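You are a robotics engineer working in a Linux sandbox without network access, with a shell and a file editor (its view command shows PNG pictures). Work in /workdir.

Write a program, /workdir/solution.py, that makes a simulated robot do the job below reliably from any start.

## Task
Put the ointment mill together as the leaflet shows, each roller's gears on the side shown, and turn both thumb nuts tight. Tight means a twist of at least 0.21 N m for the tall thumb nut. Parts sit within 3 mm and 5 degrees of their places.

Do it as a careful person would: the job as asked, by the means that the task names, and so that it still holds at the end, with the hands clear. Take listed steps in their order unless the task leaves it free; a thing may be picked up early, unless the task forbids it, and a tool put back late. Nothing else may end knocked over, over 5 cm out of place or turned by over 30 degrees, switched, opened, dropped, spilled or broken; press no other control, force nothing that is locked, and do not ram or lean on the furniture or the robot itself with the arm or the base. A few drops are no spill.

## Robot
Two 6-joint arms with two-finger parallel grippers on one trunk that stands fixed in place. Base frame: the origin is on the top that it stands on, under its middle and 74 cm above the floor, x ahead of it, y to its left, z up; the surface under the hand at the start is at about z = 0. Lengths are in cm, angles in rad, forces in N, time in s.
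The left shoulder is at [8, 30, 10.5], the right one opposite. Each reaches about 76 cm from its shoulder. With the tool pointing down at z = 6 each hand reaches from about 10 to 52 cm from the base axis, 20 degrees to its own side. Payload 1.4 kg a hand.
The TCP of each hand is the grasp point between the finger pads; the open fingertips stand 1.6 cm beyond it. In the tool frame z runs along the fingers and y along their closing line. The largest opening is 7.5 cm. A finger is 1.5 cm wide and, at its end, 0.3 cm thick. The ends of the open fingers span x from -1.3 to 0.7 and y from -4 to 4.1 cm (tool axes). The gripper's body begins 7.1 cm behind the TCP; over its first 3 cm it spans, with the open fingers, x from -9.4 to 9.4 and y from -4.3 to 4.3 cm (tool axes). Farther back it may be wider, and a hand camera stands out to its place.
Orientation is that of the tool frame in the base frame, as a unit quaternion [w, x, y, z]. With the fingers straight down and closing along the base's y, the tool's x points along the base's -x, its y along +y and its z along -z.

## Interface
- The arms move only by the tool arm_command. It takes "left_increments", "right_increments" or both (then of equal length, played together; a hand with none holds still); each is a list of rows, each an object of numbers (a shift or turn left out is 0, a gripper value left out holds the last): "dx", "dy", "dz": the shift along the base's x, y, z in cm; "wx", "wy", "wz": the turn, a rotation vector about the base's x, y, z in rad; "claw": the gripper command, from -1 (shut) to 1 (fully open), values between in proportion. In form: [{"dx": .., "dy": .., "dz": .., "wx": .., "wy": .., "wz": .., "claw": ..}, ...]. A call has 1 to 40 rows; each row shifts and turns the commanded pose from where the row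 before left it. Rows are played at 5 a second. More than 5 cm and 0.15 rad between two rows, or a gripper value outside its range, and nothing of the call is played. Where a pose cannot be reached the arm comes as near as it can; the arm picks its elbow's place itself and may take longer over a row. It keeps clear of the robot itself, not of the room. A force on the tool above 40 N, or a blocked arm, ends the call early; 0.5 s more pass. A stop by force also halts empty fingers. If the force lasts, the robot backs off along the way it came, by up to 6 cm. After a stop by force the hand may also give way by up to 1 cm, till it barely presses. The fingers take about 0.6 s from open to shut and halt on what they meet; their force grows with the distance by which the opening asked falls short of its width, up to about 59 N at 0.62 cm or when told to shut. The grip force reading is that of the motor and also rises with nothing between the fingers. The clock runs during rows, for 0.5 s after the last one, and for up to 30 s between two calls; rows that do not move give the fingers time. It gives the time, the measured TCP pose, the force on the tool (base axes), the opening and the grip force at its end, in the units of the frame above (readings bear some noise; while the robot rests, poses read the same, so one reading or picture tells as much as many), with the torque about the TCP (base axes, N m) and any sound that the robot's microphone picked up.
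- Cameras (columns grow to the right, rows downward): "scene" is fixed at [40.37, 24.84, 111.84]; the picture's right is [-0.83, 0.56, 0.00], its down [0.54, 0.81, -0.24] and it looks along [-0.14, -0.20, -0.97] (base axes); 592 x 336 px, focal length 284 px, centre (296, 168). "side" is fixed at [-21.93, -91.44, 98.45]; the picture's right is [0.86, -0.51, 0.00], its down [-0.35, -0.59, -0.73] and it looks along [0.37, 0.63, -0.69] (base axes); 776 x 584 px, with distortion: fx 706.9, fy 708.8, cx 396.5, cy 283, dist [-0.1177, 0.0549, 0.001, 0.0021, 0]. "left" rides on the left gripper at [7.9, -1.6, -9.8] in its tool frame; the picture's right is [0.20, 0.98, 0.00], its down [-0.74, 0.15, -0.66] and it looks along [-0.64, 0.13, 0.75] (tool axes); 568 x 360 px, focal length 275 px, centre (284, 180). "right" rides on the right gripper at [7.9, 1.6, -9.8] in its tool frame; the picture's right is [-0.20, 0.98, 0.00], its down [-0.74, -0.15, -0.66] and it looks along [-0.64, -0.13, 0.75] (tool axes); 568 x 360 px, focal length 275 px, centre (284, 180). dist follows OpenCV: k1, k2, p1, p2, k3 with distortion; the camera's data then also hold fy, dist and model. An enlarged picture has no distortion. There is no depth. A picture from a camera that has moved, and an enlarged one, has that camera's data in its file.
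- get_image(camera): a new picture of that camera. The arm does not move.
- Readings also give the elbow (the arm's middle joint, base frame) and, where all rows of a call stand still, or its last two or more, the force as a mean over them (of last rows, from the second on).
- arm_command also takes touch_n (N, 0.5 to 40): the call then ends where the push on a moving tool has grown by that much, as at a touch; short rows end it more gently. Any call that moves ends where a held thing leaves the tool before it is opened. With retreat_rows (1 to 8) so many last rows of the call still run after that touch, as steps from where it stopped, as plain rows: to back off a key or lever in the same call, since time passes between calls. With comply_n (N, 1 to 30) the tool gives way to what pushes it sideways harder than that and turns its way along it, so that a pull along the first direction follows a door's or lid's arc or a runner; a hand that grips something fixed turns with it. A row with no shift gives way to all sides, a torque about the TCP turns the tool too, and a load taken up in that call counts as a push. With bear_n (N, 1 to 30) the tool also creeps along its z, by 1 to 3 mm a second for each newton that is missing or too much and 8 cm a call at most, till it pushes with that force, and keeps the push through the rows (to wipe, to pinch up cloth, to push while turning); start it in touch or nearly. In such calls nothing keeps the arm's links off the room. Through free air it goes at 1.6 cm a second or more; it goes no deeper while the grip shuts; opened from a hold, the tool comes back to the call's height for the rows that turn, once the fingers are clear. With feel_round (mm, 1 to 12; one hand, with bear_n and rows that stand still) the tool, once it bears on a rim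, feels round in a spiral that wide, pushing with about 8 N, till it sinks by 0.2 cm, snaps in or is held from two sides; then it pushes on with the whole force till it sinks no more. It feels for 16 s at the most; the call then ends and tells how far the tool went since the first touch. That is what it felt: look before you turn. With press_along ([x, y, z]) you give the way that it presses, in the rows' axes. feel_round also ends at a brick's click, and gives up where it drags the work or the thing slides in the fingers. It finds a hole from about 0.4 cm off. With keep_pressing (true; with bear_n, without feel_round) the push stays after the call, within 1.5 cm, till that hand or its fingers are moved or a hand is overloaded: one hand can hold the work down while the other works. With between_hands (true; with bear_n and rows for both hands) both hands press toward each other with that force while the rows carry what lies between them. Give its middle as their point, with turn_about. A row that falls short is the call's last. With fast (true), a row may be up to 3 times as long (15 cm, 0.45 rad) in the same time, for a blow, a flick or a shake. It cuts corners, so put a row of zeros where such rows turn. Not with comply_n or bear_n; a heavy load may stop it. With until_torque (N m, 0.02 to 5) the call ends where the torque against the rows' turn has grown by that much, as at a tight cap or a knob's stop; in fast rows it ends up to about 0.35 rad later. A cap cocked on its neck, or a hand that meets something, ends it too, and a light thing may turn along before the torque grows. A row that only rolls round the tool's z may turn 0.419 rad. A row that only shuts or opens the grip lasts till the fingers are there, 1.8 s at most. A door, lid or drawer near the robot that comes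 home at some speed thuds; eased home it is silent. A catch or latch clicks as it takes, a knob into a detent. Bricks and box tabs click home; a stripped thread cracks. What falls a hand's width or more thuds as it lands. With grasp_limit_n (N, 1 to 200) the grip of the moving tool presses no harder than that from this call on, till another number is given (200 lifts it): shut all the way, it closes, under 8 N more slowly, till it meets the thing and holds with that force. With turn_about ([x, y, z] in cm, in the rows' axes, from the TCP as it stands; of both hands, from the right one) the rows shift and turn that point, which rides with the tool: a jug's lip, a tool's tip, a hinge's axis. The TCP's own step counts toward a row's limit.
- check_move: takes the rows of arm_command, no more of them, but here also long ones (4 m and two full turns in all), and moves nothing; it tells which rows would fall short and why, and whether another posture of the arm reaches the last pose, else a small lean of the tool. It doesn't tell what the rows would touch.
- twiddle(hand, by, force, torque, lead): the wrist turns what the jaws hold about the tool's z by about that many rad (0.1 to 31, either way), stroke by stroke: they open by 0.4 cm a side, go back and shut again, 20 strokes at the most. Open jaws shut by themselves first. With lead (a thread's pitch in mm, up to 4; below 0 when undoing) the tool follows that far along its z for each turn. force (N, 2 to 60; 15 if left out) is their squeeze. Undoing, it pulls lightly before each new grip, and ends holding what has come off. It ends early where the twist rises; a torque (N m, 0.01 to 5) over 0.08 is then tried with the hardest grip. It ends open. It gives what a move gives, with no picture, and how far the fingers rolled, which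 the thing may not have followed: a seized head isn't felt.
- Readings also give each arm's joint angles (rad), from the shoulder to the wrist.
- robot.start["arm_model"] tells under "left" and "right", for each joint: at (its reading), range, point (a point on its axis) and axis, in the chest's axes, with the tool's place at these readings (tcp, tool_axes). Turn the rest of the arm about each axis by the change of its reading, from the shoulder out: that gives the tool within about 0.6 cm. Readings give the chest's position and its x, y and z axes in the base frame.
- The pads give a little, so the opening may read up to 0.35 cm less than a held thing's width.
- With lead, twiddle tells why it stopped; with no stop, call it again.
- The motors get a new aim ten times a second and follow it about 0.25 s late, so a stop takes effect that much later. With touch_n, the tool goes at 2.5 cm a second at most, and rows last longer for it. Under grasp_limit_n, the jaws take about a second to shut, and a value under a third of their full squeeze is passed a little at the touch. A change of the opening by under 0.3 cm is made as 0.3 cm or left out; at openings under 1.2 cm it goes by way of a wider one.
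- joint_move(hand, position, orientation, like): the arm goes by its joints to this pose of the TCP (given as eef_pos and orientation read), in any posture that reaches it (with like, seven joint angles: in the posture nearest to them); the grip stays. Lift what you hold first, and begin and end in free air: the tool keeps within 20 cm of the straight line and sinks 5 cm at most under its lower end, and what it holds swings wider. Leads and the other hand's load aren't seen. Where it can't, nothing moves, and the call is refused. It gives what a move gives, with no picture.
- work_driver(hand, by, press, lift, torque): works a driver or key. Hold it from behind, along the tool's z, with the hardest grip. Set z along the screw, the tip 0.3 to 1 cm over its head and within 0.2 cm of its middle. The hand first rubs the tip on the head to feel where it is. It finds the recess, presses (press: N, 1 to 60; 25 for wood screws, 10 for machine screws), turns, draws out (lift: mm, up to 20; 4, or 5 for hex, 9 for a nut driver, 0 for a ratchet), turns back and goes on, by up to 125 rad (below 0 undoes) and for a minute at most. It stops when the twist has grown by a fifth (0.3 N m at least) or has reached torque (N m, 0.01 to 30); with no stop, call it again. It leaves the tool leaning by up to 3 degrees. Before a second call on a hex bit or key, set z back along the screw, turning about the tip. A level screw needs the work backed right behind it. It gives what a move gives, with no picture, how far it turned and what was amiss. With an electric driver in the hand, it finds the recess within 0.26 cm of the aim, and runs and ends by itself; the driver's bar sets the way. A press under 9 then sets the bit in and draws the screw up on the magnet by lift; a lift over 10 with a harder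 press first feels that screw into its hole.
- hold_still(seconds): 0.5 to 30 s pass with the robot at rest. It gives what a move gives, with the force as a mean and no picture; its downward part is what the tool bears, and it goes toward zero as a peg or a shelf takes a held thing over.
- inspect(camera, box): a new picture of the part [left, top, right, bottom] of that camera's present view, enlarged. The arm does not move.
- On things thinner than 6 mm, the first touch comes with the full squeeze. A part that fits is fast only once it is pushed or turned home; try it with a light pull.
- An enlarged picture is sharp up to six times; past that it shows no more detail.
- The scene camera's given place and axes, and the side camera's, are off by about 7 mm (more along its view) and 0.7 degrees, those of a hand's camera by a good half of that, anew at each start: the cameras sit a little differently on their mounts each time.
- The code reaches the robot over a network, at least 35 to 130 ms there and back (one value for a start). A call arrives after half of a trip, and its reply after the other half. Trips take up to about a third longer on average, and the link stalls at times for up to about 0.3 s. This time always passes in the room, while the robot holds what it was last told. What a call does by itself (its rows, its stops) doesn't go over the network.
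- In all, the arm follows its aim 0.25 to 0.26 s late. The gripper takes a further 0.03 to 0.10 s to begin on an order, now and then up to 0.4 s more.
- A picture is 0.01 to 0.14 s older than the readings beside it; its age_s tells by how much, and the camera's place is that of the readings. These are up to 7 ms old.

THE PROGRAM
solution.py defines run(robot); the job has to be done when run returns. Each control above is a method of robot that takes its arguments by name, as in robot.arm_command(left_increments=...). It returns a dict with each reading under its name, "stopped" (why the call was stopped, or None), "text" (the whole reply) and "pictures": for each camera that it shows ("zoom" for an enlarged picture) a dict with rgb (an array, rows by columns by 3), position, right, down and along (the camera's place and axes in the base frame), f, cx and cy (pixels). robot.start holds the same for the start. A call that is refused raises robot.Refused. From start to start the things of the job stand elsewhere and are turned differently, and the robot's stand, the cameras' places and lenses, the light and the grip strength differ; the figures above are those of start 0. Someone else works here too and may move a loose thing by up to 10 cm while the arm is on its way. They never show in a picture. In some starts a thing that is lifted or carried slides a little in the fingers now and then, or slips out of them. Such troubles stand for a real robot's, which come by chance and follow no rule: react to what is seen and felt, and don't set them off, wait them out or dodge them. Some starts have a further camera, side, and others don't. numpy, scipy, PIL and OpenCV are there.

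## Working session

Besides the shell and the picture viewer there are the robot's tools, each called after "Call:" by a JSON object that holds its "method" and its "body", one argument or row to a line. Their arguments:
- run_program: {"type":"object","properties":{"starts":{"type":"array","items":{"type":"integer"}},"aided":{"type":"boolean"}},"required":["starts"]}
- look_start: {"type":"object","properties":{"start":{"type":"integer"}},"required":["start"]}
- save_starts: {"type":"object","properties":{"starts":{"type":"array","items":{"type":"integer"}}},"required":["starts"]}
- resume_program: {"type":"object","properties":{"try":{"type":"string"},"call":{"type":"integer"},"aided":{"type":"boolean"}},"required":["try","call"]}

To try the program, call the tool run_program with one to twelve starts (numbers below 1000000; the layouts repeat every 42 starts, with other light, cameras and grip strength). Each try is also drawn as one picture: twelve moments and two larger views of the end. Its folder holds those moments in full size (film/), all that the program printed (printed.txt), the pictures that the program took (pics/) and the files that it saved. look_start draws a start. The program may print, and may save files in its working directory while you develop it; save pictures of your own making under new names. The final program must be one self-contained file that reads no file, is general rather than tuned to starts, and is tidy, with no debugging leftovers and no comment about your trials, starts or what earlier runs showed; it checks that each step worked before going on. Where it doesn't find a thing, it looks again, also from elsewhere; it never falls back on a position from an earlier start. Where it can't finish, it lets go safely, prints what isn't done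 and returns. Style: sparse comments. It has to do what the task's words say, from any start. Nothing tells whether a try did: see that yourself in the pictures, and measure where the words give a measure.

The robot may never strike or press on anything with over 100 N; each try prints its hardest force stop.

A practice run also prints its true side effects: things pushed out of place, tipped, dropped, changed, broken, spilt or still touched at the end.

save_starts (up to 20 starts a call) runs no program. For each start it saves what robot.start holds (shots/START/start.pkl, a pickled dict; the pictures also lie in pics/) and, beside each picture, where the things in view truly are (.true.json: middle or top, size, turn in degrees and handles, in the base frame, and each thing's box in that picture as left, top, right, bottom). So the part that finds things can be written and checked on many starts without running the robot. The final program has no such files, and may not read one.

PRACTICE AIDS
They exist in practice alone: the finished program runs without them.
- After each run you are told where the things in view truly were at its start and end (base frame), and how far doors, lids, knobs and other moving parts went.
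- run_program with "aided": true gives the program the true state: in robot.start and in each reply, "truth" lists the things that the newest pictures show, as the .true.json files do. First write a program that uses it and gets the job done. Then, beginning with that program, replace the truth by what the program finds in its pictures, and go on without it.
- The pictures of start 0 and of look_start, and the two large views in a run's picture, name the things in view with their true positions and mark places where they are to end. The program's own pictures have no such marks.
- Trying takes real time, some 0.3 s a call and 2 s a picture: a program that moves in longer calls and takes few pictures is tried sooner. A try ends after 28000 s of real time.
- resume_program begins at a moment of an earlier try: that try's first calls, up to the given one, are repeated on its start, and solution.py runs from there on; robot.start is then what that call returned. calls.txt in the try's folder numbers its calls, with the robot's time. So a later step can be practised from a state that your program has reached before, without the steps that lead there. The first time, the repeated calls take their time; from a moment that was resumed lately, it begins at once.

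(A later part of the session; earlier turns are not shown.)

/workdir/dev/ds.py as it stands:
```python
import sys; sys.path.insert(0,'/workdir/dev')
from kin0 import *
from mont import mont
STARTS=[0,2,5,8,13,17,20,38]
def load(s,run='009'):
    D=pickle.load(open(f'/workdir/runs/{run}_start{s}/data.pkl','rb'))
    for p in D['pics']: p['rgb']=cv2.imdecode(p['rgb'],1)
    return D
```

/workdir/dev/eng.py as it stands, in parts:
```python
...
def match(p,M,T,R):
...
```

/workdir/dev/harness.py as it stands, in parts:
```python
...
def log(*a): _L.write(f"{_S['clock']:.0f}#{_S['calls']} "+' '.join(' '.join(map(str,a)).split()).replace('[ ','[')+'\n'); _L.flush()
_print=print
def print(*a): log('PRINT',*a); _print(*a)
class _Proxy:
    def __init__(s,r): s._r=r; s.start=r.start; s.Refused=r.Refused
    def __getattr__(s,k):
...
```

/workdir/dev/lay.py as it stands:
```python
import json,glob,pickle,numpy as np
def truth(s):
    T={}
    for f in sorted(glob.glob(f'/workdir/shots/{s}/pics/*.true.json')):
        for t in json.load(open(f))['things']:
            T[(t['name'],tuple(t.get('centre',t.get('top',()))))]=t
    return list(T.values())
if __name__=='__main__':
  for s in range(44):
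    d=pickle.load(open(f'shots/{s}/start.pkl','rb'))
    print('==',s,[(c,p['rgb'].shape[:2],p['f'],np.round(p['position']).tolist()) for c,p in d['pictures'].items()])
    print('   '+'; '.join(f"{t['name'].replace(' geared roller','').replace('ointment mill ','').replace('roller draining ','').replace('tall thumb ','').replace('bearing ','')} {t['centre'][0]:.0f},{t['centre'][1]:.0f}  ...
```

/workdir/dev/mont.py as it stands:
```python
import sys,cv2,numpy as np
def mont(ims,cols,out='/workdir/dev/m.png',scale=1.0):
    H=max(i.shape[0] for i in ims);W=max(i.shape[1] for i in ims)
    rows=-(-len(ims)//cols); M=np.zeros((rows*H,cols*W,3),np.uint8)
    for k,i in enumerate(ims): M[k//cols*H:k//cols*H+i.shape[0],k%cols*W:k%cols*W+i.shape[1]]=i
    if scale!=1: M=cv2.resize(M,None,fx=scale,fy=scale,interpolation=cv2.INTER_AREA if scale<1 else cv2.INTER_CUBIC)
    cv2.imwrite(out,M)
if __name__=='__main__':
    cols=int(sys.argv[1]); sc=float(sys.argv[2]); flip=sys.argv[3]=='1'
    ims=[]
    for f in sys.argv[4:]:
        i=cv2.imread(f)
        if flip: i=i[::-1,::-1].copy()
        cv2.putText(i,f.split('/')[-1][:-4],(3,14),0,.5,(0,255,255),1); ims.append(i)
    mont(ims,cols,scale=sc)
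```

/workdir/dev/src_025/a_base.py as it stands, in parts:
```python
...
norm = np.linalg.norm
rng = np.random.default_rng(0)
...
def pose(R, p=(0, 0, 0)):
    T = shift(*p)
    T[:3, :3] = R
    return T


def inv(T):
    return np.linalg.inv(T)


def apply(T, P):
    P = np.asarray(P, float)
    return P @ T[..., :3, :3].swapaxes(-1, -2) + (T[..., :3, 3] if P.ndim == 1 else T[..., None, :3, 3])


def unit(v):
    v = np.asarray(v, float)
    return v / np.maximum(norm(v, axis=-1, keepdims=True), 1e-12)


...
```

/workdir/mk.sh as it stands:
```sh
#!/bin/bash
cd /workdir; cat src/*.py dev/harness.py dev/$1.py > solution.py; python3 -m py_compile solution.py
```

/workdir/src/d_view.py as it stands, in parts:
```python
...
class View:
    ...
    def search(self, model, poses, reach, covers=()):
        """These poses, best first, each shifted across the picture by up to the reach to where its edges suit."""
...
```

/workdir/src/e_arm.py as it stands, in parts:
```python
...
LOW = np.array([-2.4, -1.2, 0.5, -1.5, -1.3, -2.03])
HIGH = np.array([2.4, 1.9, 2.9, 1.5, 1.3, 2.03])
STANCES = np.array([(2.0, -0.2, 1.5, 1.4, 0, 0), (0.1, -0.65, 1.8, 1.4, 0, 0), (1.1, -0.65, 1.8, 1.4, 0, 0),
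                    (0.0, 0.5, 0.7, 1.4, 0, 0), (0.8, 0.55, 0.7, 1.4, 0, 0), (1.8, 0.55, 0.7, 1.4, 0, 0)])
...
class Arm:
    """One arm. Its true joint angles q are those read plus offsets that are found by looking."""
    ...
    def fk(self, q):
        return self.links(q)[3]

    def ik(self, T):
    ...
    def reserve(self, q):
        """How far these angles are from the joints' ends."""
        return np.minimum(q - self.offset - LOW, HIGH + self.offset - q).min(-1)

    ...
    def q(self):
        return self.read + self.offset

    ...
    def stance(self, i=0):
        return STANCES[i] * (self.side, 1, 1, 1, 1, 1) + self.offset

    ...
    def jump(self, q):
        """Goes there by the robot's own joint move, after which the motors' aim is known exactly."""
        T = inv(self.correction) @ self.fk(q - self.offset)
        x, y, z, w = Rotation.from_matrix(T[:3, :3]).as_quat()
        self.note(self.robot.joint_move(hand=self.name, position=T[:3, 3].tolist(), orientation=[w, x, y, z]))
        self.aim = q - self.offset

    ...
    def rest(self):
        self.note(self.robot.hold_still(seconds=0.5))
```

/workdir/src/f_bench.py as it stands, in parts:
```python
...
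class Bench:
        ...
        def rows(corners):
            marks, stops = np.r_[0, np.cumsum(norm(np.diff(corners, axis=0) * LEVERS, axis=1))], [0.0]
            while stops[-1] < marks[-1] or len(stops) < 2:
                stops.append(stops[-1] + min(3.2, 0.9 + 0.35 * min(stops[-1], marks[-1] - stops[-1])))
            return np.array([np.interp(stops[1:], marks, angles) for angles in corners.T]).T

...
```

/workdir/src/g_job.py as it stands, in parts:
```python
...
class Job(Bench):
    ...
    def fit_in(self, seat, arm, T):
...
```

```bash
cd /workdir && W=170 ./lg 29 202 'CHECKPOINT 8' 'grips' | ./fl | head -60
```

```text
1147 CHECKPOINT 8 cpu 123
1147 MOVE thumb nut left grip [-0.3 0. 3.3] [0.34 0. -0.94] from [14.1 52.2 -0. ] tilt 0 to [35.6 8.2 13.7] 1.0 fit_in
1154 follow l 24 [15.4 51.2 8. ] w 5.17
1155 claw (np.float64(6.35),) 6.35 [0.02 -0. -0. ]
1156 fit v128 thumb nut q90 n71 p51 [0.6 0.72 0.23] [2 3 0]
1163 follow l 3 [15.8 52.2 6.2] w 6.35
1164 fit v129 thumb nut q90 n72 p48 [-0.04 -0.02 -0. ] [1 3 6]
1167 follow l 4 [15.4 52.5 3.5] w 6.35
1168 fit v130 thumb nut q90 n73 p45 [0.06 -0.04 -0.02] [2 2 6]
1179 trim {} [0.4 -0.12 -0.03] -> [0.37 -0.07 -0.07] 8
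1180 claw (0,) 2.63 [0.04 -0.01 -0.04]
1183 follow l 6 [15.8 52.3 7.7] w 2.63
1184 fit v131 thumb nut q86 n48 p58 [0. -0.01 -0.01] [4 9 0]
1184 load [-16.21 38.13 4.54] TRUE [-16.1 37.8 5.8] yaw 107 tilt 2 
1192 follow l 29 [35.3 8.5 19.7] w 2.63
1193 fit v132 ? q80 n274 [0.01 -0.13 -0.05] [-5 -2 -1]
1193 fit v132 thumb nut q84 n48 p92 [-0. 0. 0.01] [5 5 0]
1193 load [4.88 -6.26 16.55] TRUE [4.9 -6.4 18. ] yaw -70 tilt 1 
1195 follow l 2 [35.2 8.6 18.1] w 2.63
1196 fit v133 ? q79 n278 [-0. -0.02 -0.02] [-2 -3 -5]
1196 fit v133 thumb nut q82 n50 p94 [-0. -0. 0.] [4 2 0]
1196 load [4.86 -6.32 14.94] TRUE [4.8 -6.4 16.4] yaw -70 tilt 3 
1196 trim {} [0.34 -0.13 0.02] -> [0.34 -0.13 0.02] 0
1200 trim {'coast': True} [0.26 -0.08 0.64] -> [-0.05 0.06 0.56] 2
1201 fit v134 ? q80 n274 [0. 0.02 0. ] [-2 0 -4]
1201 fit v134 thumb nut q83 n50 p94 [-0. 0. 0.] [2 -1 0]
1201 load [4.57 -6.2 14.85] TRUE [4.5 -6.2 16.3] yaw -71 tilt 2 
1201 trim {} [0.05 -0. -0.07] -> [0.05 -0. -0.07] 0
1201 trim {'coast': True} [-0.03 0.05 0.55] -> [-0.03 0.05 0.55] 0
1204 dip 1.25 [0.21 -0.16 -0.53]
1205 fit v135 ? q81 n267 [0.02 -0. -0.02] [0 -1 -1]
1205 fit v135 thumb nut q83 n50 p94 [-0. 0. 0.] [2 0 0]
1205 load [4.75 -6.32 14.32] TRUE [4.7 -6.4 15.8] yaw -71 tilt 1 
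1215 jiggle [0.02 0.7 ] [0.35 -0.09 -0.02] [7 0 0 6 -13 6]
1216 fit v136 ? q78 n258 [-0.03 0.02 -0.01] [-1 2 2]
1216 fit v136 thumb nut q84 n50 p94 [-0.01 0. 0. ] [3 3 0]
1216 load [5.1 -6.47 14.33] TRUE [5.1 -6.5 15.8] yaw -70 tilt 1 
1226 jiggle [0.02 1.1 ] [0.09 -0.18 -0.01] [3 0 0 32 -16 1]
1227 fit v137 ? q78 n252 [-0.03 0.03 0.02] [2 1 1]
1227 fit v137 thumb nut q84 n50 p94 [0. -0. 0.] [-1 -2 0]
1227 load [5.17 -6.72 14.32] TRUE [5.1 -6.7 15.8] yaw -70 tilt 1 
1230 dip -0.68 [-0.11 0.04 0.86]
1231 fit v138 ? q79 n269 [0.03 -0.1 0.02] [0 0 2]
1231 fit v138 thumb nut q84 n50 p92 [-0. 0. -0.] [-1 -2 0]
1231 load [5.08 -6.65 15.17] TRUE [5. -6.7 16.6] yaw -71 tilt 2 
1234 trim {} [0.62 -0.52 0.27] -> [0.05 -0. 0.12] 1
1234 trim {'coast': True} [-0.03 0.05 0.72] -> [-0.03 0.05 0.72] 0
1235 fit v139 ? q82 n274 [-0. -0.01 -0.02] [-4 -2 -1]
1235 fit v139 thumb nut q85 n50 p94 [-0. -0. 0.] [2 2 0]
1235 load [4.54 -6.17 15.01] TRUE [4.5 -6.2 16.5] yaw -71 tilt 1 
1235 trim {} [0.09 -0.03 0.09] -> [0.09 -0.03 0.09] 0
1235 trim {'coast': True} [0.01 0.02 0.71] -> [0.01 0.02 0.71] 0
1238 dip 1.41 [0.26 -0.19 -0.7 ]
1239 fit v140 ? q79 n263 [-0. 0.03 0.01] [1 0 -3]
1239 fit v140 thumb nut q85 n50 p93 [-0. -0. 0.] [1 1 0]
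1239 load [4.79 -6.32 14.3 ] TRUE [4.8 -6.4 15.8] yaw -71 tilt 0 
1248 jiggle [0.02 0.7 ] [0.11 -0.08 -0.02] [1 0 0 10 -1 13]
1250 fit v141 ? q80 n259 [-0. 0.03 -0.03] [1 2 3]
1250 fit v141 thumb nut q84 n50 p93 [-0. 0. -0.] [0 2 0]
1250 load [4.87 -6.43 14.31] TRUE [4.9 -6.5 15.8] yaw -71 tilt 0 
```

```bash
cd /workdir && W=170 ./lg 29 202 '^1250' 'grips|fit v1[45][0-9] thumb nut q8|FRAMEFIT' | ./fl | awk '$1<1720' | cut -c1-120 | head -90
```

```text
1250 fit v141 ? q80 n259 [-0. 0.03 -0.03] [1 2 3]
1250 load [4.87 -6.43 14.31] TRUE [4.9 -6.5 15.8] yaw -71 tilt 0 
1259 jiggle [0.02 1.1 ] [0.4 -0.12 0.02] [3 0 0 24 -5 -1]
1260 fit v142 ? q80 n265 [-0.07 -0.07 0.03] [2 1 -1]
1260 load [5.37 -6.45 14.33] TRUE [5.4 -6.5 15.8] yaw -70 tilt 1 
1263 dip -0.67 [-0.1 0.11 0.86]
1264 fit v143 ? q80 n269 [0.06 -0.03 -0. ] [-2 -3 1]
1264 load [5.29 -6.39 15.18] TRUE [5.3 -6.4 16.7] yaw -70 tilt 2 
1267 trim {} [0.76 -0.07 0.28] -> [0.12 -0.02 0.3 ] 1
1271 trim {'coast': True} [0.04 0.04 0.9 ] -> [-0.12 0.12 0.88] 3
1272 fit v144 ? q80 n281 [0.01 0.04 0.02] [2 2 -2]
1272 load [4.48 -6.28 15.18] TRUE [4.5 -6.3 16.7] yaw -70 tilt 1 
1272 trim {} [-0.05 0.04 0.26] -> [-0.05 0.04 0.26] 0
1272 trim {'coast': True} [-0.13 0.1 0.88] -> [-0.13 0.1 0.88] 0
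1275 dip 1.58 [0.18 -0.13 -0.87]
1276 fit v145 ? q81 n269 [-0.01 0.04 -0.02] [0 -1 -2]
1276 load [4.62 -6.37 14.31] TRUE [4.6 -6.4 15.8] yaw -70 tilt 1 
1285 jiggle [0.02 0.7 ] [0.32 -0.2 -0.01] [-5 0 0 0 4 -19]
1286 fit v146 ? q80 n260 [0.01 0.01 -0. ] [0 1 4]
1286 load [4.94 -6.58 14.31] TRUE [4.9 -6.6 15.8] yaw -71 tilt 1 
1296 jiggle [0.02 1.1 ] [0.42 -0.28 -0.72] [7 0 0 22 -15 -3]
1297 fit v147 ? q77 n254 [-0.03 -0. 0.01] [0 0 1]
1297 load [5.33 -6.84 13.58] TRUE [5.4 -6.9 15.1] yaw -71 tilt 1 
1300 follow l 3 [35.8 8.1 16.8] w 2.59
1302 fit v148 ? q78 n239 [0.01 0.02 0.03] [-1 0 0]
1302 load [5.34 -6.86 13.61] TRUE [5.3 -6.9 15.1] yaw -71 tilt 2 
1304 claw (np.float64(5.15),) 5.2 [-0.1 0.02 -0.02]
1307 follow l 7 [35.2 8.5 21.5] w 5.2
1308 fit v149 ? q81 n206 [0.02 -0.05 -0.03] [3 -3 2]
1308 fit v149 thumb nut q75 n70 p83 [0.44 -0.45 -0.18] [10 21 -1]
1308 CHECK thumb nut True looks 1 TRUE [5.4 -6.9 14.7] yaw -71 tilt 0 
1312 follow l 7 [34.7 9.1 21.5] w 5.2
1313 claw (5.15,) 5.2 [0. 0. 0.]
1314 fit v150 ? q85 n162 [-0.05 -0.07 0.05] [-4 2 3]
1317 follow l 5 [35.6 8.3 17.8] w 5.2
1321 follow l 11 [35.5 7.5 17.3] w 5.2
1322 fit v151 thumb nut q45 n74 p43 [-0.2 0.14 0.04] [0 0 0]
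1325 trim {} [0.37 -0.49 0.37] -> [-0.01 -0.07 -0.14] 2
1327 KEY heard thud
1327 claw (0,) 0.0 [0.62 -0.34 0.65]
1327 TROUBLE the fingers missed the thumb nut
1328 claw (1.5,) 1.49 [-0.1 0.12 -0.03]
1330 follow l 4 [35.5 6.8 20.3] w 1.49
1340 follow l 40 [-3.9 53.5 25.2] w 1.49
1340 identify v152 3s missing [] frame[0.7 -0.5]-1 leaflet[0.8 -0.2]0 rack[0.5 -0.4]1 drip pan[18.8 17. ]9 red g[0.8 -23
1353 follow l 36 [34.1 9.1 21.8] w 1.49
1354 claw (5.15,) 5.2 [0.03 0.07 0.01]
1355 fit v153 ? q84 n184 [0.04 -0.15 0.13] [-6 -7 7]
1359 follow l 5 [35.2 8.5 18. ] w 5.2
1362 follow l 11 [35.2 7.7 17.5] w 5.2
1363 fit v154 thumb nut q42 n74 p1 [0.02 -0.06 -0.09] [-1 0 0]
1366 trim {} [-0. -0.24 0.55] -> [0.22 0.07 0.07] 2
1368 claw (0,) 0.0 [-0.02 -0.02 -0. ]
1368 TROUBLE the fingers missed the thumb nut
1369 claw (1.5,) 1.49 [0. 0. 0.]
1371 follow l 4 [34.8 7.5 19.9] w 1.49
1381 follow l 39 [-4.2 53.7 25.4] w 1.49
1382 identify v155 3s missing [] frame[0.7 -0.5]-1 leaflet[0.8 -0.2]0 rack[0.5 -0.4]1 drip pan[18.8 17. ]9 red g[0.8 -23
1395 follow l 32 [27.4 14.4 28.2] w 1.49
1396 fit v156 ? q77 n683 [0.03 0. 0.08] [0 -2 0]
1400 follow l 9 [35.5 14.3 27.5] w 1.49
1401 fit v157 ? q73 n604 [0.02 -0.01 -0.08] [2 1 1]
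1405 follow l 8 [34.4 17.5 26.7] w 1.49
1406 fit v158 ? q77 n557 [-0.09 0.07 0.02] [-1 -1 -2]
1406 fit v156 thumb nut q60 n72 p36 [-0. 0. -0.] [0 0 0]
1406 fit v157 thumb nut q55 n79 p42 [-0. -0. -0.] [0 0 0]
1406 fit v158 thumb nut q40 n64 p23 [-0. -0. -0.] [0 0 0]
1406 HUNT 155 thumb nut True 19s tilt 84 TRUE [4.6 6.2 14.6] yaw -128 tilt 0 
1406 MOVE thumb nut left grip [-1. -0. 2.2] [0.98 0. 0.17] from [32.1 11.7 15.4] tilt 84 to [30.1 -0.5 0.7] 0.35 put_dow
1434 follow l 14 [33.6 13.2 21.5] w 1.49
1435 claw (np.float64(6.35),) 6.35 [-0.01 0. 0. ]
1436 fit v159 thumb nut q54 n72 p12 [0.8 -1.24 -0.64] [0 -1 -45]
1436 TROUBLE the thumb nut is not where it was seen
1439 claw (7.85,) 7.45 [0.01 0. 0.01]
1441 follow l 4 [33.1 13.9 24.4] w 7.45
1449 follow l 34 [-4.3 53.6 25.3] w 7.45
1450 identify v160 4s missing [] frame[0.7 -0.5]-1 leaflet[0.8 -0.2]0 rack[0.5 -0.4]1 drip pan[18.8 17. ]9 red g[0.8 -23
1464 follow l 34 [27.3 14.5 31.1] w 7.45
1465 fit v161 ? q77 n819 [0.15 0.02 0.09] [-3 -2 1]
1476 follow l 23 [26.1 15.6 31.3] w 7.45
1477 fit v162 ? q78 n725 [-0.16 -0.15 0.05] [-4 1 2]
1489 follow l 25 [29.5 16.6 28.3] w 7.45
1490 fit v163 ? q76 n757 [0.13 0.12 -0.01] [4 -7 -2]
1490 fit v161 thumb nut q74 n41 p1 [0. 0. -0.] [0 0 0]
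1490 fit v162 thumb nut q65 n66 p1 [-0.01 -0. -0. ] [0 0 0]
1490 fit v163 thumb nut q74 n42 p1 [-0. -0. -0.] [0 0 0]
1490 HUNT 160 thumb nut True 20s tilt 106 TRUE [4.6 6.2 14.6] yaw -128 tilt 0 
1490 MOVE thumb nut left grip [0.8 0. 3. ] [-0.77 -0. -0.64] from [34.6 12.1 12.3] tilt 106 to [35.6 8.2 13.7] 1.0 fit_i
1519 follow l 17 [29.1 13.2 16.7] w 7.45
1520 claw (np.float64(5.15),) 5.17 [0.06 0.06 -0.02]
```

```bash
cd /workdir && W=150 ./lg 29 202 '^1520' 'grips|FRAMEFIT|follow|claw|trim' | ./fl | awk '$1<1800' | cut -c1-140 | head -30; cat > dev/a11.py <<'E'
import re,glob,numpy as np,collections,sys
np.set_printoptions(precision=2,suppress=True)
C=collections.defaultdict(list); G=[]; Lc=collections.defaultdict(list)
for f in sorted(sum((glob.glob(f'/workdir/runs/{p}*/log.txt') for p in sys.argv[1:]),[])):
    L=open(f).read().splitlines()
    for i,l in enumerate(L):
        m=re.search(r'CHECK (.*) True',l); k=re.search(r'fit v\d+ (.*) q(\d+) n(\d+) p(\d+) \[(.*?)\]',L[i-1])
        if m and k: C[m[1]].append([int(k[2]),int(k[3]),int(k[4]),*map(float,k[5].split())])
        if k and k[1]=='thumb nut' and 'trim' in l and 'TWIST' in ' '.join(L[i:i+3]): G.append([int(k[2]),int(k[3]),int(k[4]),*map(float,k[5].split())])
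for n,X in [*C.items(),('regrip',G)]:
    X=np.array(X); print(n,len(X),'q',np.sort(X[:,0])[:4],'p',np.sort(X[:,2])[:4],'xy',np.sort(np.hypot(X[:,3],X[:,4]))[::-1][:5],'z',X[:,5].min(),X[:,5].max())
E
python3 dev/a11.py 027 029
```

```text
1521 fit v164 thumb nut q46 n41 p39 [-2.23 -2.81 -0.6 ] [0 0 17]
1521 TROUBLE the thumb nut is not where it was seen
1537 identify v165 4s missing [] frame[0.7 -0.5]-1 leaflet[0.8 -0.2]0 rack[0.5 -0.4]1 drip pan[18.8 17. ]9 red g[0.8 -23.9]-18 yellow[-0.3 -
1551 fit v166 ? q76 n750 [0.05 0.1 0.09] [3 -4 -1]
1566 fit v167 ? q77 n867 [-0.02 -0.21 0.17] [-5 0 4]
1581 fit v168 ? q80 n737 [-0.06 0.12 -0.32] [5 -1 -3]
1581 fit v166 thumb nut q80 n69 p1 [-0. -0. -0.] [0 0 0]
1581 fit v167 thumb nut q39 n58 p2 [0. 0. 0.] [0 0 0]
1581 fit v168 thumb nut q29 n65 p1 [0. 0. 0.] [0 0 0]
1581 HUNT 165 thumb nut False 19s tilt 106 TRUE [4.6 6.2 14.6] yaw -128 tilt 0 
1581 MOVE thumb nut left grip [-1. -0. 2.4] [1. -0. 0.] from [51.2 17.2 0.7] tilt 69 to [16.5 1.6 0.7] 0.35 put_down
1610 fit v169 thumb nut q85 n72 p89 [0.03 -0.54 -0.05] [0 1 -10]
1622 fit v170 thumb nut q87 n72 p88 [0. 0.03 -0. ] [0 0 0]
1627 fit v171 thumb nut q85 n72 p85 [-0.04 -0.03 0.03] [0 0 1]
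1635 fit v172 thumb nut q80 n59 p91 [-0.02 -0.02 -0.02] [1 -2 -1]
1635 load [20.14 2.3 5.05] TRUE [21.4 2.9 5.6] yaw 113 tilt 70 
1643 fit v173 thumb nut q81 n59 p86 [-0.01 0. 0. ] [1 2 0]
1643 load [-14.51 -13.19 5.36] TRUE [-13.2 -13.6 5.3] yaw 64 tilt 70 
1652 fit v174 thumb nut q84 n72 p86 [-0.09 -0.11 0.48] [0 1 2]
1652 MOVE thumb nut right grip [-0.6 0. 3.1] [0.64 0. -0.77] from [16.4 1.4 1.2] tilt 69 to [35.6 8.2 13.7] 1.0 fit_in
1680 fit v175 thumb nut q86 n76 p71 [-0.43 0.3 -0.78] [2 3 4]
1692 fit v176 thumb nut q86 n77 p73 [-0.01 -0.02 0.01] [1 3 -7]
1696 fit v177 thumb nut q79 n77 p78 [-0.12 0.07 0.06] [1 2 2]
1704 fit v178 thumb nut q71 n54 p71 [0.03 -0.06 0.01] [4 12 4]
1704 load [-15.07 -12.86 5.11] TRUE [-13.2 -13.5 5.8] yaw 64 tilt 70 
1712 fit v179 ? q81 n459 [0.18 -0.1 -0.17] [-2 -5 -1]
1712 fit v179 thumb nut q78 n54 p77 [0.01 -0.01 0.02] [-9 3 0]
1712 load [4.36 -6.17 17.04] TRUE [4.3 -6.3 18.5] yaw 142 tilt 0 
1716 fit v180 ? q80 n457 [-0.01 0.03 0.04] [2 1 -2]
1716 fit v180 thumb nut q76 n54 p76 [0. -0. -0.] [-2 0 0]
drip pan 24 q [62. 73. 74. 74.] p [86. 88. 91. 92.] xy [0.49 0.36 0.31 0.29 0.27] z -0.21 0.22
red roller 24 q [76. 79. 79. 80.] p [73. 74. 74. 74.] xy [0.32 0.29 0.24 0.24 0.23] z -0.14 -0.02
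yellow roller 24 q [74. 75. 75. 76.] p [50. 56. 62. 67.] xy [0.26 0.22 0.22 0.2  0.2 ] z -0.07 0.03
green roller 24 q [76. 77. 78. 79.] p [12. 14. 14. 14.] xy [0.28 0.25 0.23 0.23 0.18] z -0.13 0.22
bearing bar 47 q [69. 72. 74. 74.] p [33. 36. 39. 40.] xy [0.28 0.2  0.19 0.17 0.16] z -0.07 0.25
hopper 23 q [81. 84. 84. 84.] p [97. 98. 98. 98.] xy [0.12 0.12 0.11 0.11 0.1 ] z 0.05 0.19
thumb nut 49 q [37. 68. 75. 76.] p [ 1. 82. 83. 84.] xy [0.63 0.48 0.46 0.34 0.33] z -0.18 0.27
chute 23 q [79. 81. 82. 82.] p [92. 95. 96. 96.] xy [0.17 0.13 0.12 0.11 0.09] z -0.04 0.14
regrip 842 q [36. 38. 40. 41.] p [ 1.  5. 19. 36.] xy [0.57 0.42 0.36 0.33 0.32] z -0.25 0.35
```

```bash
cd /workdir && for f in runs/02[79]*/log.txt; do grep -B3 TWIST $f | grep -E "thumb nut q[0-5]" | sed "s|^|${f:5:12} |" | cut -c1-90; done | head -30; grep -B1 "CHECK thumb" runs/02[79]*/log.txt | grep -E "q37|\[-?0\.[3-9]| -?0\.[3-9][0-9]* -?0\.[0-9]*\]" | cut -c1-120; W=150 ./lg 29 207 'CHECKPOINT 6' 'grips|FRAMEFIT|follow|claw|trim' | ./fl | awk '$1<800' | cut -c1-110 | tail -22
```

```text
027_start146 1138#564 fit v146 thumb nut q46 n71 p62 [-0.01 -0.15 -0.02] [1 1 0]
027_start146 1155#572 fit v147 thumb nut q50 n71 p61 [0.02 -0.04 -0.15] [0 0 0]
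027_start146 1172#580 fit v148 thumb nut q38 n71 p63 [-0.07 -0.01 -0.01] [0 -1 0]
027_start146 1189#588 fit v149 thumb nut q47 n71 p62 [0.15 -0.08 -0.02] [0 -1 0]
027_start146 1205#596 fit v150 thumb nut q41 n71 p61 [0.07 -0.04 -0.05] [0 -1 0]
027_start146 1222#604 fit v151 thumb nut q42 n71 p62 [0.06 0.06 -0.1 ] [-1 -1 0]
027_start146 1239#612 fit v152 thumb nut q47 n71 p62 [-0.02 0.04 -0.14] [0 1 0]
027_start146 1256#620 fit v153 thumb nut q41 n71 p63 [0.1 -0.02 0.02] [0 -1 0]
027_start146 1272#628 fit v154 thumb nut q40 n71 p62 [0.18 -0.04 0.1 ] [0 0 0]
027_start146 1288#636 fit v155 thumb nut q45 n69 p60 [0.03 -0.17 -0.08] [1 0 0]
027_start146 1305#644 fit v156 thumb nut q51 n69 p54 [0.23 -0.23 0.06] [0 0 0]
027_start146 1322#652 fit v157 thumb nut q49 n71 p61 [-0.16 -0.03 0.04] [1 0 0]
027_start146 1342#663 fit v158 thumb nut q47 n71 p61 [-0.16 0.01 -0.02] [0 -1 0]
027_start146 1358#671 fit v159 thumb nut q42 n71 p61 [-0.13 0.08 -0.05] [1 1 0]
027_start146 1375#679 fit v160 thumb nut q51 n70 p61 [-0.02 -0.06 -0.06] [1 1 0]
027_start146 1394#688 fit v161 thumb nut q44 n70 p61 [-0.01 -0.06 -0.02] [0 1 0]
027_start146 1404#696 fit v162 thumb nut q36 n75 p64 [0.01 -0.08 -0.04] [1 0 0]
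runs/027_start146/log.txt-1122#556 fit v144 thumb nut q79 n61 p87 [-0.06 0.33 0.27] [1 -12 0]
runs/027_start146/log.txt-1546#776 fit v179 thumb nut q37 n69 p1 [0.23 -0.17 0.04] [-2 -11 -2]
runs/027_start148/log.txt-1370#700 fit v159 thumb nut q83 n70 p94 [0.33 0.02 0.27] [0 0 0]
runs/027_start150/log.txt-1294#616 fit v141 thumb nut q83 n72 p94 [0.45 -0.11 0.22] [-4 1 -1]
runs/027_start153/log.txt-1064#503 fit v128 thumb nut q83 n62 p87 [-0.01 0.48 0.04] [-2 10 1]
runs/029_start202/log.txt-1308#652 fit v149 thumb nut q75 n70 p83 [0.44 -0.45 -0.18] [10 21 -1]
runs/029_start202/log.txt:1308#652 CHECK thumb nut True looks 1 TRUE [5.4 -6.9 14.7] yaw -71 tilt 0 mine-true [-0.9 0.6 
739 fit v100 ? q74 n200 [-0.01 0. -0.02] [0 2 -6]
739 fit v100 hopper q72 n62 p90 [0. 0. 0.01] [1 -6 1]
739 load [4.68 -0.01 11.39] TRUE [4.6 0. 13.2] yaw 89 tilt 1 
745 fit v101 ? q81 n121 [0.11 0.02 0.03] [0 1 3]
745 fit v101 hopper q79 n211 p97 [-0.03 0.09 0.62] [4 -5 -11]
755 fit v102 ? q65 n453 [0.01 -0.07 0.04] [-3 2 0]
755 fit v102 hopper q87 n301 p98 [-0. -0.01 0.64] [-2 -18 -18]
764 fit v103 ? q83 n357 [-0.04 0.18 -0.08] [4 -5 -2]
764 fit v103 hopper q87 n306 p98 [0.03 -0.03 0.5 ] [-8 -10 -18]
764 CHECK hopper False looks 3 TRUE [4.6 0. 13.2] yaw 89 tilt 0 
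764 MOVE hopper left grip [-0. 0.1 2.9] [-0. -0.17 -0.98] from [34.5 15.2 11.2] tilt 1 to [34.5 15.3 10.7] 1.0
772 fit v104 hopper q81 n271 p99 [-0.11 -0.13 0.19] [2 -2 0]
776 fit v105 hopper q82 n275 p98 [0.02 -0.02 -0.01] [-1 -4 -1]
781 fit v106 hopper q85 n270 p99 [-0.08 0.01 0.01] [-1 14 0]
789 fit v107 hopper q86 n257 p92 [-0.03 0.12 -0.03] [-5 6 16]
789 load [4.33 -0.02 15.77] TRUE [4.3 0.1 17.5] yaw 90 tilt 1 
792 fit v108 ? q79 n175 [-0.12 -0.21 0.14] [-9 7 -1]
792 fit v108 hopper q87 n258 p91 [-0.01 0.01 -0.01] [1 3 1]
792 load [4.82 0.14 15.19] TRUE [4.8 0.1 17.1] yaw 90 tilt 1 
796 fit v109 ? q77 n135 [-0.01 -0.02 -0.12] [-3 0 -2]
796 fit v109 hopper q86 n258 p96 [-0. -0. -0.01] [0 2 -1]
796 load [4.47 0.18 12.96] TRUE [4.4 0.2 14.7] yaw 90 tilt 1 
```

```bash
cd /workdir && cat > dev/a12.py <<'E'
import re,glob,numpy as np,collections,sys
np.set_printoptions(precision=2,suppress=True,linewidth=200)
A=lambda s:np.array(list(map(float,s.split())))
S=collections.defaultdict(list); rows=[]
for f in sorted(sum((glob.glob(f'/workdir/runs/{p}*/log.txt') for p in sys.argv[1:]),[])):
    for blk in re.findall(r'MOVE [^\n]*fit_in.*?(?=MOVE|CHECK )',open(f).read(),re.S):
        m=re.match(r'MOVE (.*) (left|right) grip \[.*?\] \[(.*?)\].* to \[(.*?)\]',blk); 
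        ev=re.findall(r'(dip|jiggle) (\[.*?\]|\S+) \[(.*?)\].*?load \[(.*?)\]',blk,re.S)
        if not ev: continue
        ups=sum(e[0]=='dip' and float(e[1])<0 for e in ev); S[m[1]].append((ups,sum(e[0]=='jiggle' for e in ev)))
        if m[1]=='thumb nut':
            to=A(m[4]); r=to[:2]-(6,30 if m[2]=='left' else -30); R=np.hypot(*r); r/=R; t=np.array([-r[1],r[0]]); out=''
            for e in ev:
                p=A(e[3]); o=p[:2]-(4.6,6.25*np.sign(p[1])); 
                out+=' ^' if e[0]=='dip' and float(e[1])<0 else f' {e[0][0]}({o@r*100:.0f},{o@t*100:.0f}){"!" if p[2]<14.1 else ""}'
                if p[2]<14.1: break
            rows.append(f'{f[23:26]} {m[2][0]} R{R:.0f} g{A(m[3])[0]:.1f}{out}')
for k,X in S.items(): X=np.array(X); print(k,len(X),'retries',np.bincount(X[:,0]),'jiggles',np.bincount(X[:,1]))
print('\n'.join(r for r in rows if 'j' in r)); print(' '.join(r.split()[-1] for r in rows if 'j' not in r))
E
python3 dev/a12.py 025 027 029
```

```text
drip pan 24 retries [24] jiggles [ 2  1 17  2  1  1]
red roller 24 retries [24] jiggles [23  1]
yellow roller 24 retries [24] jiggles [12  8  3  0  0  1]
green roller 24 retries [22  1  0  0  1] jiggles [12  2  5  2  2  0  0  0  0  0  0  1]
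bearing bar 48 retries [46  0  1  0  0  0  0  0  1] jiggles [38  1  3  3  2  0  0  0  0  0  0  0  0  0  0  0  1]
hopper 24 retries [24] jiggles [15  4  4  1]
thumb nut 49 retries [39  6  2  1  1] jiggles [14  9 10  7  2  4  1  0  0  1  1]
chute 23 retries [21  1  0  0  1] jiggles [18  2  1  1  0  0  0  0  1]
145 l R41 g0.3 d(-8,-6) j(51,0) j(48,13) ^ d(-8,1) j(11,12)!
145 l R50 g0.5 d(-21,-2) j(13,-4)!
146 l R32 g-0.3 d(-16,-13) j(-12,-18) j(-15,-17) ^ d(-16,-20) j(-16,-20) j(-15,-15) ^ d(-18,-15) j(-15,-19)!
146 l R39 g0.3 d(4,-4) j(4,3) j(27,-11) j(35,1)!
147 l R36 g0.3 d(2,15) j(11,1)!
148 l R43 g0.3 d(-4,-11) j(24,14)!
149 l R40 g0.6 d(11,5) j(3,3)!
149 l R50 g0.5 d(22,4) j(24,-9)!
150 l R35 g0.5 d(11,-5) j(30,-3) j(36,8)!
150 r R49 g-0.6 d(-9,9) j(-20,-2) j(-6,3)!
151 l R30 g0.3 d(6,12) j(7,-2)!
151 l R36 g0.5 d(-3,0) j(13,5)!
153 l R30 g-0.3 d(24,-14) j(36,-43) j(58,-23)!
153 l R36 g0.3 d(-9,2) j(21,-7)!
154 l R49 g0.5 d(12,-9) j(71,-4) j(53,-2) ^ d(1,3) j(14,0)!
156 l R37 g0.3 d(-5,16) j(38,18) j(35,21) ^ d(-18,11) j(13,21) j(11,13) ^ d(12,-10)!
176 l R32 g0.3 d(-2,-4) j(7,7)!
176 l R39 g0.5 d(25,-17) j(39,-26) j(32,-28) ^ d(16,-50) j(24,-40) j(26,3) ^ d(27,-46) j(44,-39) j(40,-20) ^ d(42,-15) j(41,-15) j(2,7)!
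180 l R33 g0.3 d(6,1) j(38,-1) j(38,2) ^ d(-2,2) j(-8,-2)!
202 l R37 g0.3 d(16,3) j(53,12) j(74,-4) ^ d(19,6) j(32,2) j(74,30) ^ d(9,-8) j(47,-6) j(94,-4)!
203 l R31 g0.3 d(1,3) j(-6,2)!
204 l R28 g0.3 d(-5,2) j(13,9)!
205 l R31 g0.3 d(11,-1) j(30,-4) j(39,-14) ^ d(-4,-11)!
207 l R35 g0.3 d(-15,40) j(-9,47) j(12,38) ^ d(-14,69) j(-12,57) j(16,8)!
208 l R30 g0.3 d(-4,4) j(2,-7)!
208 l R36 g0.3 d(-4,-3) j(16,-1)!
209 l R41 g0.3 d(-7,-1) j(6,-1)!
209 l R50 g0.5 d(2,-0) j(17,-1)!
d(-0,-4)! d(-9,-1)! d(-5,8)! d(3,-4)! d(5,-1)! d(-3,1)! d(-2,10)! d(10,1)! d(10,0)! d(12,-3)! d(14,-1)! d(1,3)! d(11,3)! d(15,-5)! d(10,0)! d(3,9)! d(12,1)! d(-1,7)! d(0,12)! d(8,-8)! d(14,4)!
```

```bash
cd /workdir && for s in 146 150 153 148; do grep -E "CHECK thumb" -A14 runs/027_start$s/log.txt | grep -E "CHECK|TWIST" | sed 's/mine-true.*//; s/#[0-9]* / /' | cut -c1-90| sed "s/^/$s /"; done; W=110 ./lg 27 153 'CHECKPOINT 7' 'grips|FRAMEFIT|follow|claw|trim|fit v' | ./fl | head -18
```

```text
146 1122 CHECK thumb nut True looks 1 TRUE [4.6 6.2 15.2] yaw 26 tilt 0 
146 1142 TWIST False 1 0.12 z 13.68 TRUE [4.6 6.2 15.2] yaw 22 til
146 1546 CHECK thumb nut True looks 1 TRUE [4.6 6.2 14.6] yaw 6 tilt 0 
146 1662 CHECK thumb nut True looks 1 TRUE [4.6 -6.3 15.2] yaw -87 tilt 0 
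146 1700 TWIST False 1 0.08 z 13.70 TRUE [4.6 -6.3 15.2] yaw -90 ti
150 901 CHECK thumb nut True looks 1 TRUE [4.6 6.3 15.2] yaw 25 tilt 0 
150 920 TWIST False 1 0.11 z 13.70 TRUE [4.6 6.2 15.2] yaw 21 til
150 1294 CHECK thumb nut True looks 1 TRUE [4.6 -6.3 15.2] yaw -72 tilt 0 
150 1310 TWIST False 1 0.09 z 13.70 TRUE [4.6 -6.2 15.3] yaw -76 ti
150 1557 CHECK thumb nut True looks 1 TRUE [4.6 -6.2 15.2] yaw 1 tilt 0 
150 1592 TWIST False 1 0.11 z 13.70 TRUE [4.6 -6.3 15.2] yaw -3 til
153 1064 CHECK thumb nut True looks 1 TRUE [4.6 6.2 15.2] yaw 143 tilt 0 
153 1083 TWIST False 1 0.11 z 13.70 TRUE [4.6 6.2 15.2] yaw 141 ti
153 1514 CHECK thumb nut True looks 1 TRUE [4.6 -6.3 15.2] yaw 4 tilt 0 
153 1533 TWIST False 1 0.14 z 13.70 TRUE [4.6 -6.3 15.2] yaw 1 tilt
148 978 CHECK thumb nut True looks 1 TRUE [4.6 6.2 15.2] yaw -151 tilt 0 
148 997 TWIST False 1 0.09 z 13.70 TRUE [4.6 6.2 15.2] yaw -156 t
148 1370 CHECK thumb nut True looks 1 TRUE [4.6 -6.2 15.2] yaw -8 tilt 0 
148 1386 TWIST False 1 0.08 z 13.70 TRUE [4.6 -6.3 15.2] yaw -13 ti
939 CHECKPOINT 7 cpu 180
939 MOVE thumb nut left grip [0.3 0. 3.3] [-0.34 0. -0.94] from [42.7 28. -0. ] tilt 0 to [34.7 22.1 13.7]
983 load [12.17 12.01 4.59] TRUE [12.5 12. 6.2] yaw 138 tilt 0 
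989 load [4.85 6.09 16.73] TRUE [4.8 6. 18.3] yaw 147 tilt 1 
992 load [4.63 6.08 15.18] TRUE [4.6 6. 16.8] yaw 147 tilt 3 
997 load [4.5 6.2 14.8] TRUE [4.5 6.2 16.4] yaw 148 tilt 2 
1000 dip 1.2 [0.24 -0.12 -0.66]
1001 load [4.79 6.05 14.3 ] TRUE [4.7 6. 15.8] yaw 147 tilt 1 
1010 jiggle [0.02 0.7 ] [0.19 -0.18 -0. ] [6 0 0 8 2 -11]
1011 load [4.83 5.74 14.2 ] TRUE [4.8 5.7 15.8] yaw 147 tilt 1 
1020 jiggle [0.02 1.1 ] [0.3 0.24 -0.03] [21 0 0 16 18 -40]
1022 load [5.1 5.87 14.08] TRUE [5.1 5.9 15.8] yaw 146 tilt 1 
1031 jiggle [0.03 1.1 ] [-0.27 0.11 -0.04] [11 0 0 39 41 -14]
1032 load [4.76 5.96 14.19] TRUE [4.9 6. 15.8] yaw 145 tilt 3 
1034 dip -0.81 [-0.2 -0.23 0.83]
1035 load [4.54 5.77 14.98] TRUE [4.7 5.9 16.5] yaw 145 tilt 1 
1041 load [4.56 6.21 14.6 ] TRUE [4.6 6.4 16.2] yaw 147 tilt 1 
1043 dip 1.0 [0.07 -0.11 -0.94]
```

```bash
cd /workdir && ls; ls runs/002_start1 runs/002_start1/pics | head -40; du -sh runs; df -h . | tail -1; cat start0/pics/000_scene.true.json 2>/dev/null | head -c 900
```

```text
__pycache__
dev
fl
hs
lg
mk.sh
pics
runs
shots
sm
solution.py
src
start0
tr
runs/002_start1:
pics

runs/002_start1/pics:
000_left.json
000_left.png
000_right.json
000_right.png
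000_scene.json
000_scene.png
000_side.json
000_side.png
17G	runs
/dev/vda        252G   19G   63G  23% /
```

```bash
cd /workdir && ls pics sm | head -30; find runs -name '*zoom*' | cut -d/ -f2 | uniq -c | head -14; ls runs/00[5-8]* | head -60; cat shots/0/pics/*scene.true.json | tr -d ' \n' | head -c 1500
```

```text
sm

pics:
    120 028_start163
     22 014_start38
     48 009_start38
     18 025_start126
     16 016_start3
     46 027_start150
    156 028_start159
    176 023_start47
    108 023_start52
     18 027_start155
     28 029_start199
     54 009_start13
     16 018_start3
     48 024_start88
runs/005_start0:
calls.txt
film
film.png
pics
printed.txt
solution.py

runs/006_start0:
calls.txt
film
film.png
pics
printed.txt
solution.py

runs/006_start1:
calls.txt
film
film.png
pics
printed.txt
solution.py

runs/006_start5:
calls.txt
film
film.png
pics
printed.txt
solution.py

runs/007_start0:
calls.txt
film
film.png
log.txt
pics
printed.txt
solution.py

runs/008_start3:
calls.txt
film
film.png
log.txt
pics
printed.txt
solution.py
{"time_s":0.0,"things":[{"name":"drippan","centre":[16.4,-15.5,0.9],"size":[10.6,12.2,1.8],"yaw":-34.0,"tilt":0,"foot_top_z":[0.0,1.8],"box":[280,110,306,139]},{"name":"outletchute","centre":[37.1,-18.9,3.3],"size":[14.8,5.8,6.6],"yaw":-88.0,"tilt":0,"foot_top_z":[0.0,6.6],"box":[233,128,260,159]},{"name":"feedhopper","centre":[23.8,-33.2,1.9],"size":[14.8,4.4,3.8],"yaw":-1.0,"tilt":0,"foot_top_z":[0.0,3.8],"box":[239,89,271,111]},{"name":"bearingbar","centre":[20.6,-42.8,1.8],"size":[1.4,12.4,3.6],"yaw":-80.0,"tilt":0,"foot_top_z":[0.0,3.6],"box":[237,68,261,89]},{"name":"bearingbar","centre":[47.3,-28.2,1.8],"size":[1.4,12.4,3.6],"yaw":-123.0,"tilt":0,"foot_top_z":[0.0,3.6],"box":[196,135,228,142]},{"name":"redgearedroller","centre":[33.9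,33.5,3.9],"size":[18.4,6.4,6.4],"yaw":-19.0,"tilt":15,"foot_top_z":[0.0,7.8],"box":[338,243,354,253]},{"name":"yellowgearedroller","centre":[35.5,40.9,3.9],"size":[16.6,5.1,5.1],"yaw":-19.0,"tilt":15,"foot_top_z":[0.8,7.0],"box":[313,260,359,284]},{"name":"greengearedroller","centre":[30.6,26.7,3.9],"size":[16.6,4.1,4.1],"yaw":-19.0,"tilt":15,"foot_top_z":[1.4,6.4],"box":[302,220,345,239]},{"name":"tallthumbnut","centre":[50.8,27.9,1.5],"size":[2.8,2.7,2.9],"yaw":-26.0,"tilt":0,"foot_top_z":[0.0,2.9]},{"name":"tallthumbnut","centre":[61.8,36.4,1.5],"size":[2.8,2.7,2.9],"yaw":-127.0,"tilt":0,"foot_top_z":[0.0,2.9],"box":[263,298,272,307]},{"name":"rollerdrainingrack","centre":[33.9,36.1,2.3],"size":[14.0,24.9,4.5],"yaw":-19.0,"tilt":0,"foot
```

```bash
cd /workdir && cat > dev/x6.py <<'E'
def main(robot,b):
    b=Job(robot); arm=b.arms[0]
    for a in b.arms: a.jump(np.r_[a.q[0], STANCES[0, 1:]])
    b.arms[1].jump(b.arms[1].stance())
    c=np.array(next(u for u in robot.start['truth'] if 'leaflet' in u['name'])['centre'])
    for n,(dy,dz) in enumerate(((8,5),(-4,5))):
        t=c+(-2+.54*dz,dy,dz); z=unit(np.array([.8,0,-.6])); x=np.array([0,1.,0]); C=pose(np.c_[x,np.cross(z,x),z],t-27*z)
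        q=arm.ik(C@inv(arm.mount)); log(q,arm.reserve(q)); arm.jump(q); arm.rest()
        p=robot.get_image(camera='left')['pictures']['left']; cv2.imwrite(f'leaf{n}.png',p['rgb'][::-1,::-1,::-1])
        for i,u in enumerate((134,234,334)):
          for j,v in enumerate((70,150)):
            z=robot.inspect(camera='left',box=[u-20,v,u+130,v+140])['pictures']['zoom']; cv2.imwrite(f'leaf{n}_{i}{j}.png',z['rgb'][::-1,::-1,::-1])
E
./mk.sh x6
```

```text
(no output)
```

Call:
{"method": "run_program", "body": {
  "starts": [202],
  "aided": true
}}

```text
start 202: the program ran to its end; ended at 5 s after 4 calls; force stops 0; side effects: none; picture: runs/030_start202/film.png
truly, at the start (base frame, cm): drip pan middle [14.7, -2.5, 0.9], turned 170.0 degrees; outlet chute middle [40.4, -8.0, 3.3], turned 4.0 degrees; feed hopper middle [27.6, -24.3, 1.9], turned 126.0 degrees; bearing bar middle [37.3, -21.2, 1.8], turned 175.0 degrees; bearing bar middle [47.9, -25.7, 1.8], turned -91.0 degrees; red geared roller middle [37.0, 37.4, 3.9], turned 17.0 degrees; yellow geared roller middle [33.9, 44.3, 3.9], turned 17.0 degrees; green geared roller middle [38.4, 29.9, 3.9], turned 17.0 degrees; tall thumb nut middle [13.8, 52.9, 1.5], turned 108.0 degrees; tall thumb nut middle [22.7, 57.3, 1.5], turned -32.0 degrees; roller draining rack middle [35.4, 39.4, 2.3], turned 17.0 degrees; ointment mill frame middle [30.4, 15.0, 7.2], turned -90.0 degrees; leaflet middle [64.0, 14.3, 13.3], turned -92.0 degrees; batch label box middle [69.9, -43.0, 2.5], turned -102.0 degrees
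truly, at the end (base frame, cm): drip pan middle [14.7, -2.5, 0.9], turned 170.0 degrees; outlet chute middle [40.4, -8.0, 3.3], turned 4.0 degrees; feed hopper middle [27.6, -24.3, 1.9], turned 126.0 degrees; bearing bar middle [37.3, -21.2, 1.8], turned 175.0 degrees; bearing bar middle [47.9, -25.7, 1.8], turned -91.0 degrees; red geared roller middle [37.0, 37.4, 3.9], turned 17.0 degrees; yellow geared roller middle [33.9, 44.3, 3.9], turned 17.0 degrees; green geared roller middle [38.4, 29.9, 3.9], turned 17.0 degrees; tall thumb nut middle [13.8, 52.9, 1.5], turned 108.0 degrees; tall thumb nut middle [22.7, 57.3, 1.5], turned -32.0 degrees; roller draining rack middle [35.4, 39.4, 2.3], turned 17.0 degrees; ointment mill frame middle [30.4, 15.0, 7.2], turned -90.0 degrees; leaflet middle [64.0, 14.3, 13.3], turned -92.0 degrees
line 54, in _answer
Refused: it found no way there; nothing moved
```

```bash
cd /workdir && cat runs/030_start202/log.txt | cut -c1-200; python3 - <<'E'
exec(open('/workdir/dev/lib.py').read())
import types
st=pickle.load(open('/workdir/shots/0/start.pkl','rb')); arm=Arm(types.SimpleNamespace(start=st),'left',1)
c=np.array([64,14.3,13.3])
for s in (1,-1):
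  for z in ([.8,0,-.6],[.9,0,-.4],[.7,0,-.7]):
    t=c+(-2+.54*5,8,5); z=unit(np.array(z)); x=np.array([0,s,0.]); C=pose(np.c_[x,np.cross(z,x),z],t-27*z); q=arm.ik(C@inv(arm.mount)); print(s,q,arm.reserve(q),arm.fk(q)[:3,3])
E
```

```text
5#3 [-0.18 0.84 0.24 1.86 0.04 -0.03] -0.35508284615514585
5#3 EXC ['run:1893', 'main:1904', 'jump:818', 'g:1738', 'call:68', '_answer:54'] Refused: it found no way there; nothing moved
5#3 END cpu 2 rss 113
1 [-0.18  0.84  0.24  1.86  0.04 -0.03] -0.35533216006294266 [46.52 23.44 20.59]
1 [-0.2   0.8   0.24  1.67  0.08 -0.02] -0.2598289921398269 [50.47 22.48 22.73]
1 [-0.17  0.87  0.24  1.96  0.01 -0.04] -0.46319408561770636 [44.24 23.96 19.49]
-1 [-0.21  0.11  2.37 -0.99  0.21  2.92] -0.8935332568296737 [53.5  22.34 27.15]
-1 [-0.21  0.39  2.46 -1.58  0.2   2.88] -0.8455374254640038 [51.81 22.34 24.42]
-1 [-0.21  0.02  2.24 -0.62  0.21  2.95] -0.9239757782488969 [54.87 22.34 28.64]
```

```bash
cd /workdir && cat > dev/x6.py <<'E'
def main(robot,b):
    b=Job(robot); arm=b.arms[0]
    for a in b.arms: a.jump(np.r_[a.q[0], STANCES[0, 1:]])
    b.arms[1].jump(b.arms[1].stance())
    c=np.array(next(u for u in robot.start['truth'] if 'leaflet' in u['name'])['centre'])
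    for n,(dy,dz) in enumerate(((5,5),(-5,5))):
        t=c+(-2+.54*dz,dy,dz); Q=rng.uniform(LOW+.1,HIGH-.1,(400000,6))*(.5,1,1,1,.6,.3); C=arm.fk(Q)@arm.mount; P=apply(inv(C),[t])[:,0]
        cost=abs(P[:,0])+abs(P[:,1]+4)+abs(P[:,2]-27)+10*norm(unit(t-C[:,:3,3])-(.88,0,-.47),axis=1)+100*(arm.fk(Q)[:,2,3]<20); q=Q[cost.argmin()]
        log(q,cost.min()); arm.jump(q); arm.rest()
        p=robot.get_image(camera='left')['pictures']['left']; cv2.imwrite(f'leaf{n}.png',p['rgb'][::-1,::-1,::-1])
        for i,u in enumerate((134,234,334)):
          for j,v in enumerate((30,110)):
            z=robot.inspect(camera='left',box=[u-20,v,u+130,v+140])['pictures']['zoom']; cv2.imwrite(f'leaf{n}_{i}{j}.png',z['rgb'][::-1,::-1,::-1])
E
./mk.sh x6
```

```text
(no output)
```

Call:
{"method": "run_program", "body": {
  "starts": [202],
  "aided": true
}}

```text
start 202: the program ran to its end; ended at 16 s after 21 calls; force stops 0; side effects: none; picture: runs/031_start202/film.png
truly, at the start (base frame, cm): drip pan middle [14.7, -2.5, 0.9], turned 170.0 degrees; outlet chute middle [40.4, -8.0, 3.3], turned 4.0 degrees; feed hopper middle [27.6, -24.3, 1.9], turned 126.0 degrees; bearing bar middle [37.3, -21.2, 1.8], turned 175.0 degrees; bearing bar middle [47.9, -25.7, 1.8], turned -91.0 degrees; red geared roller middle [37.0, 37.4, 3.9], turned 17.0 degrees; yellow geared roller middle [33.9, 44.3, 3.9], turned 17.0 degrees; green geared roller middle [38.4, 29.9, 3.9], turned 17.0 degrees; tall thumb nut middle [13.8, 52.9, 1.5], turned 108.0 degrees; tall thumb nut middle [22.7, 57.3, 1.5], turned -32.0 degrees; roller draining rack middle [35.4, 39.4, 2.3], turned 17.0 degrees; ointment mill frame middle [30.4, 15.0, 7.2], turned -90.0 degrees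; leaflet middle [64.0, 14.3, 13.3], turned -92.0 degrees; batch label box middle [69.9, -43.0, 2.5], turned -102.0 degrees
truly, at the end (base frame, cm): drip pan middle [14.7, -2.5, 0.9], turned 170.0 degrees; outlet chute middle [40.4, -8.0, 3.3], turned 4.0 degrees; feed hopper middle [27.6, -24.3, 1.9], turned 126.0 degrees; bearing bar middle [37.3, -21.2, 1.8], turned 175.0 degrees; bearing bar middle [47.9, -25.7, 1.8], turned -91.0 degrees; red geared roller middle [37.0, 37.4, 3.9], turned 17.0 degrees; yellow geared roller middle [33.9, 44.3, 3.9], turned 17.0 degrees; green geared roller middle [38.4, 29.9, 3.9], turned 17.0 degrees; tall thumb nut middle [13.8, 52.9, 1.5], turned 108.0 degrees; tall thumb nut middle [22.7, 57.3, 1.5], turned -32.0 degrees; leaflet middle [64.0, 14.3, 13.3], turned -92.0 degrees; ointment mill frame middle [30.4, 15.0, 7.2], turned -90.0 degrees; roller draining rack middle [35.4, 39.4, 2.3], turned 17.0 degrees
```

```bash
cd /workdir && cat runs/031_start202/log.txt | cut -c1-200; python3 dev/mont.py 2 1.2 0 runs/031_start202/leaf{0,1}.png; python3 -c "
import cv2; print(cv2.imread('runs/031_start202/leaf0_10.png').shape)"
```

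```text
5#3 [-0.23 0.14 1.46 0.71 0.02 0.24] 4.152735510035627
9#12 [-0.35 0.35 1.02 0.97 -0.02 0.39] 5.0002969364913845
14#21 END cpu 6 rss 545
(360, 568, 3)
```

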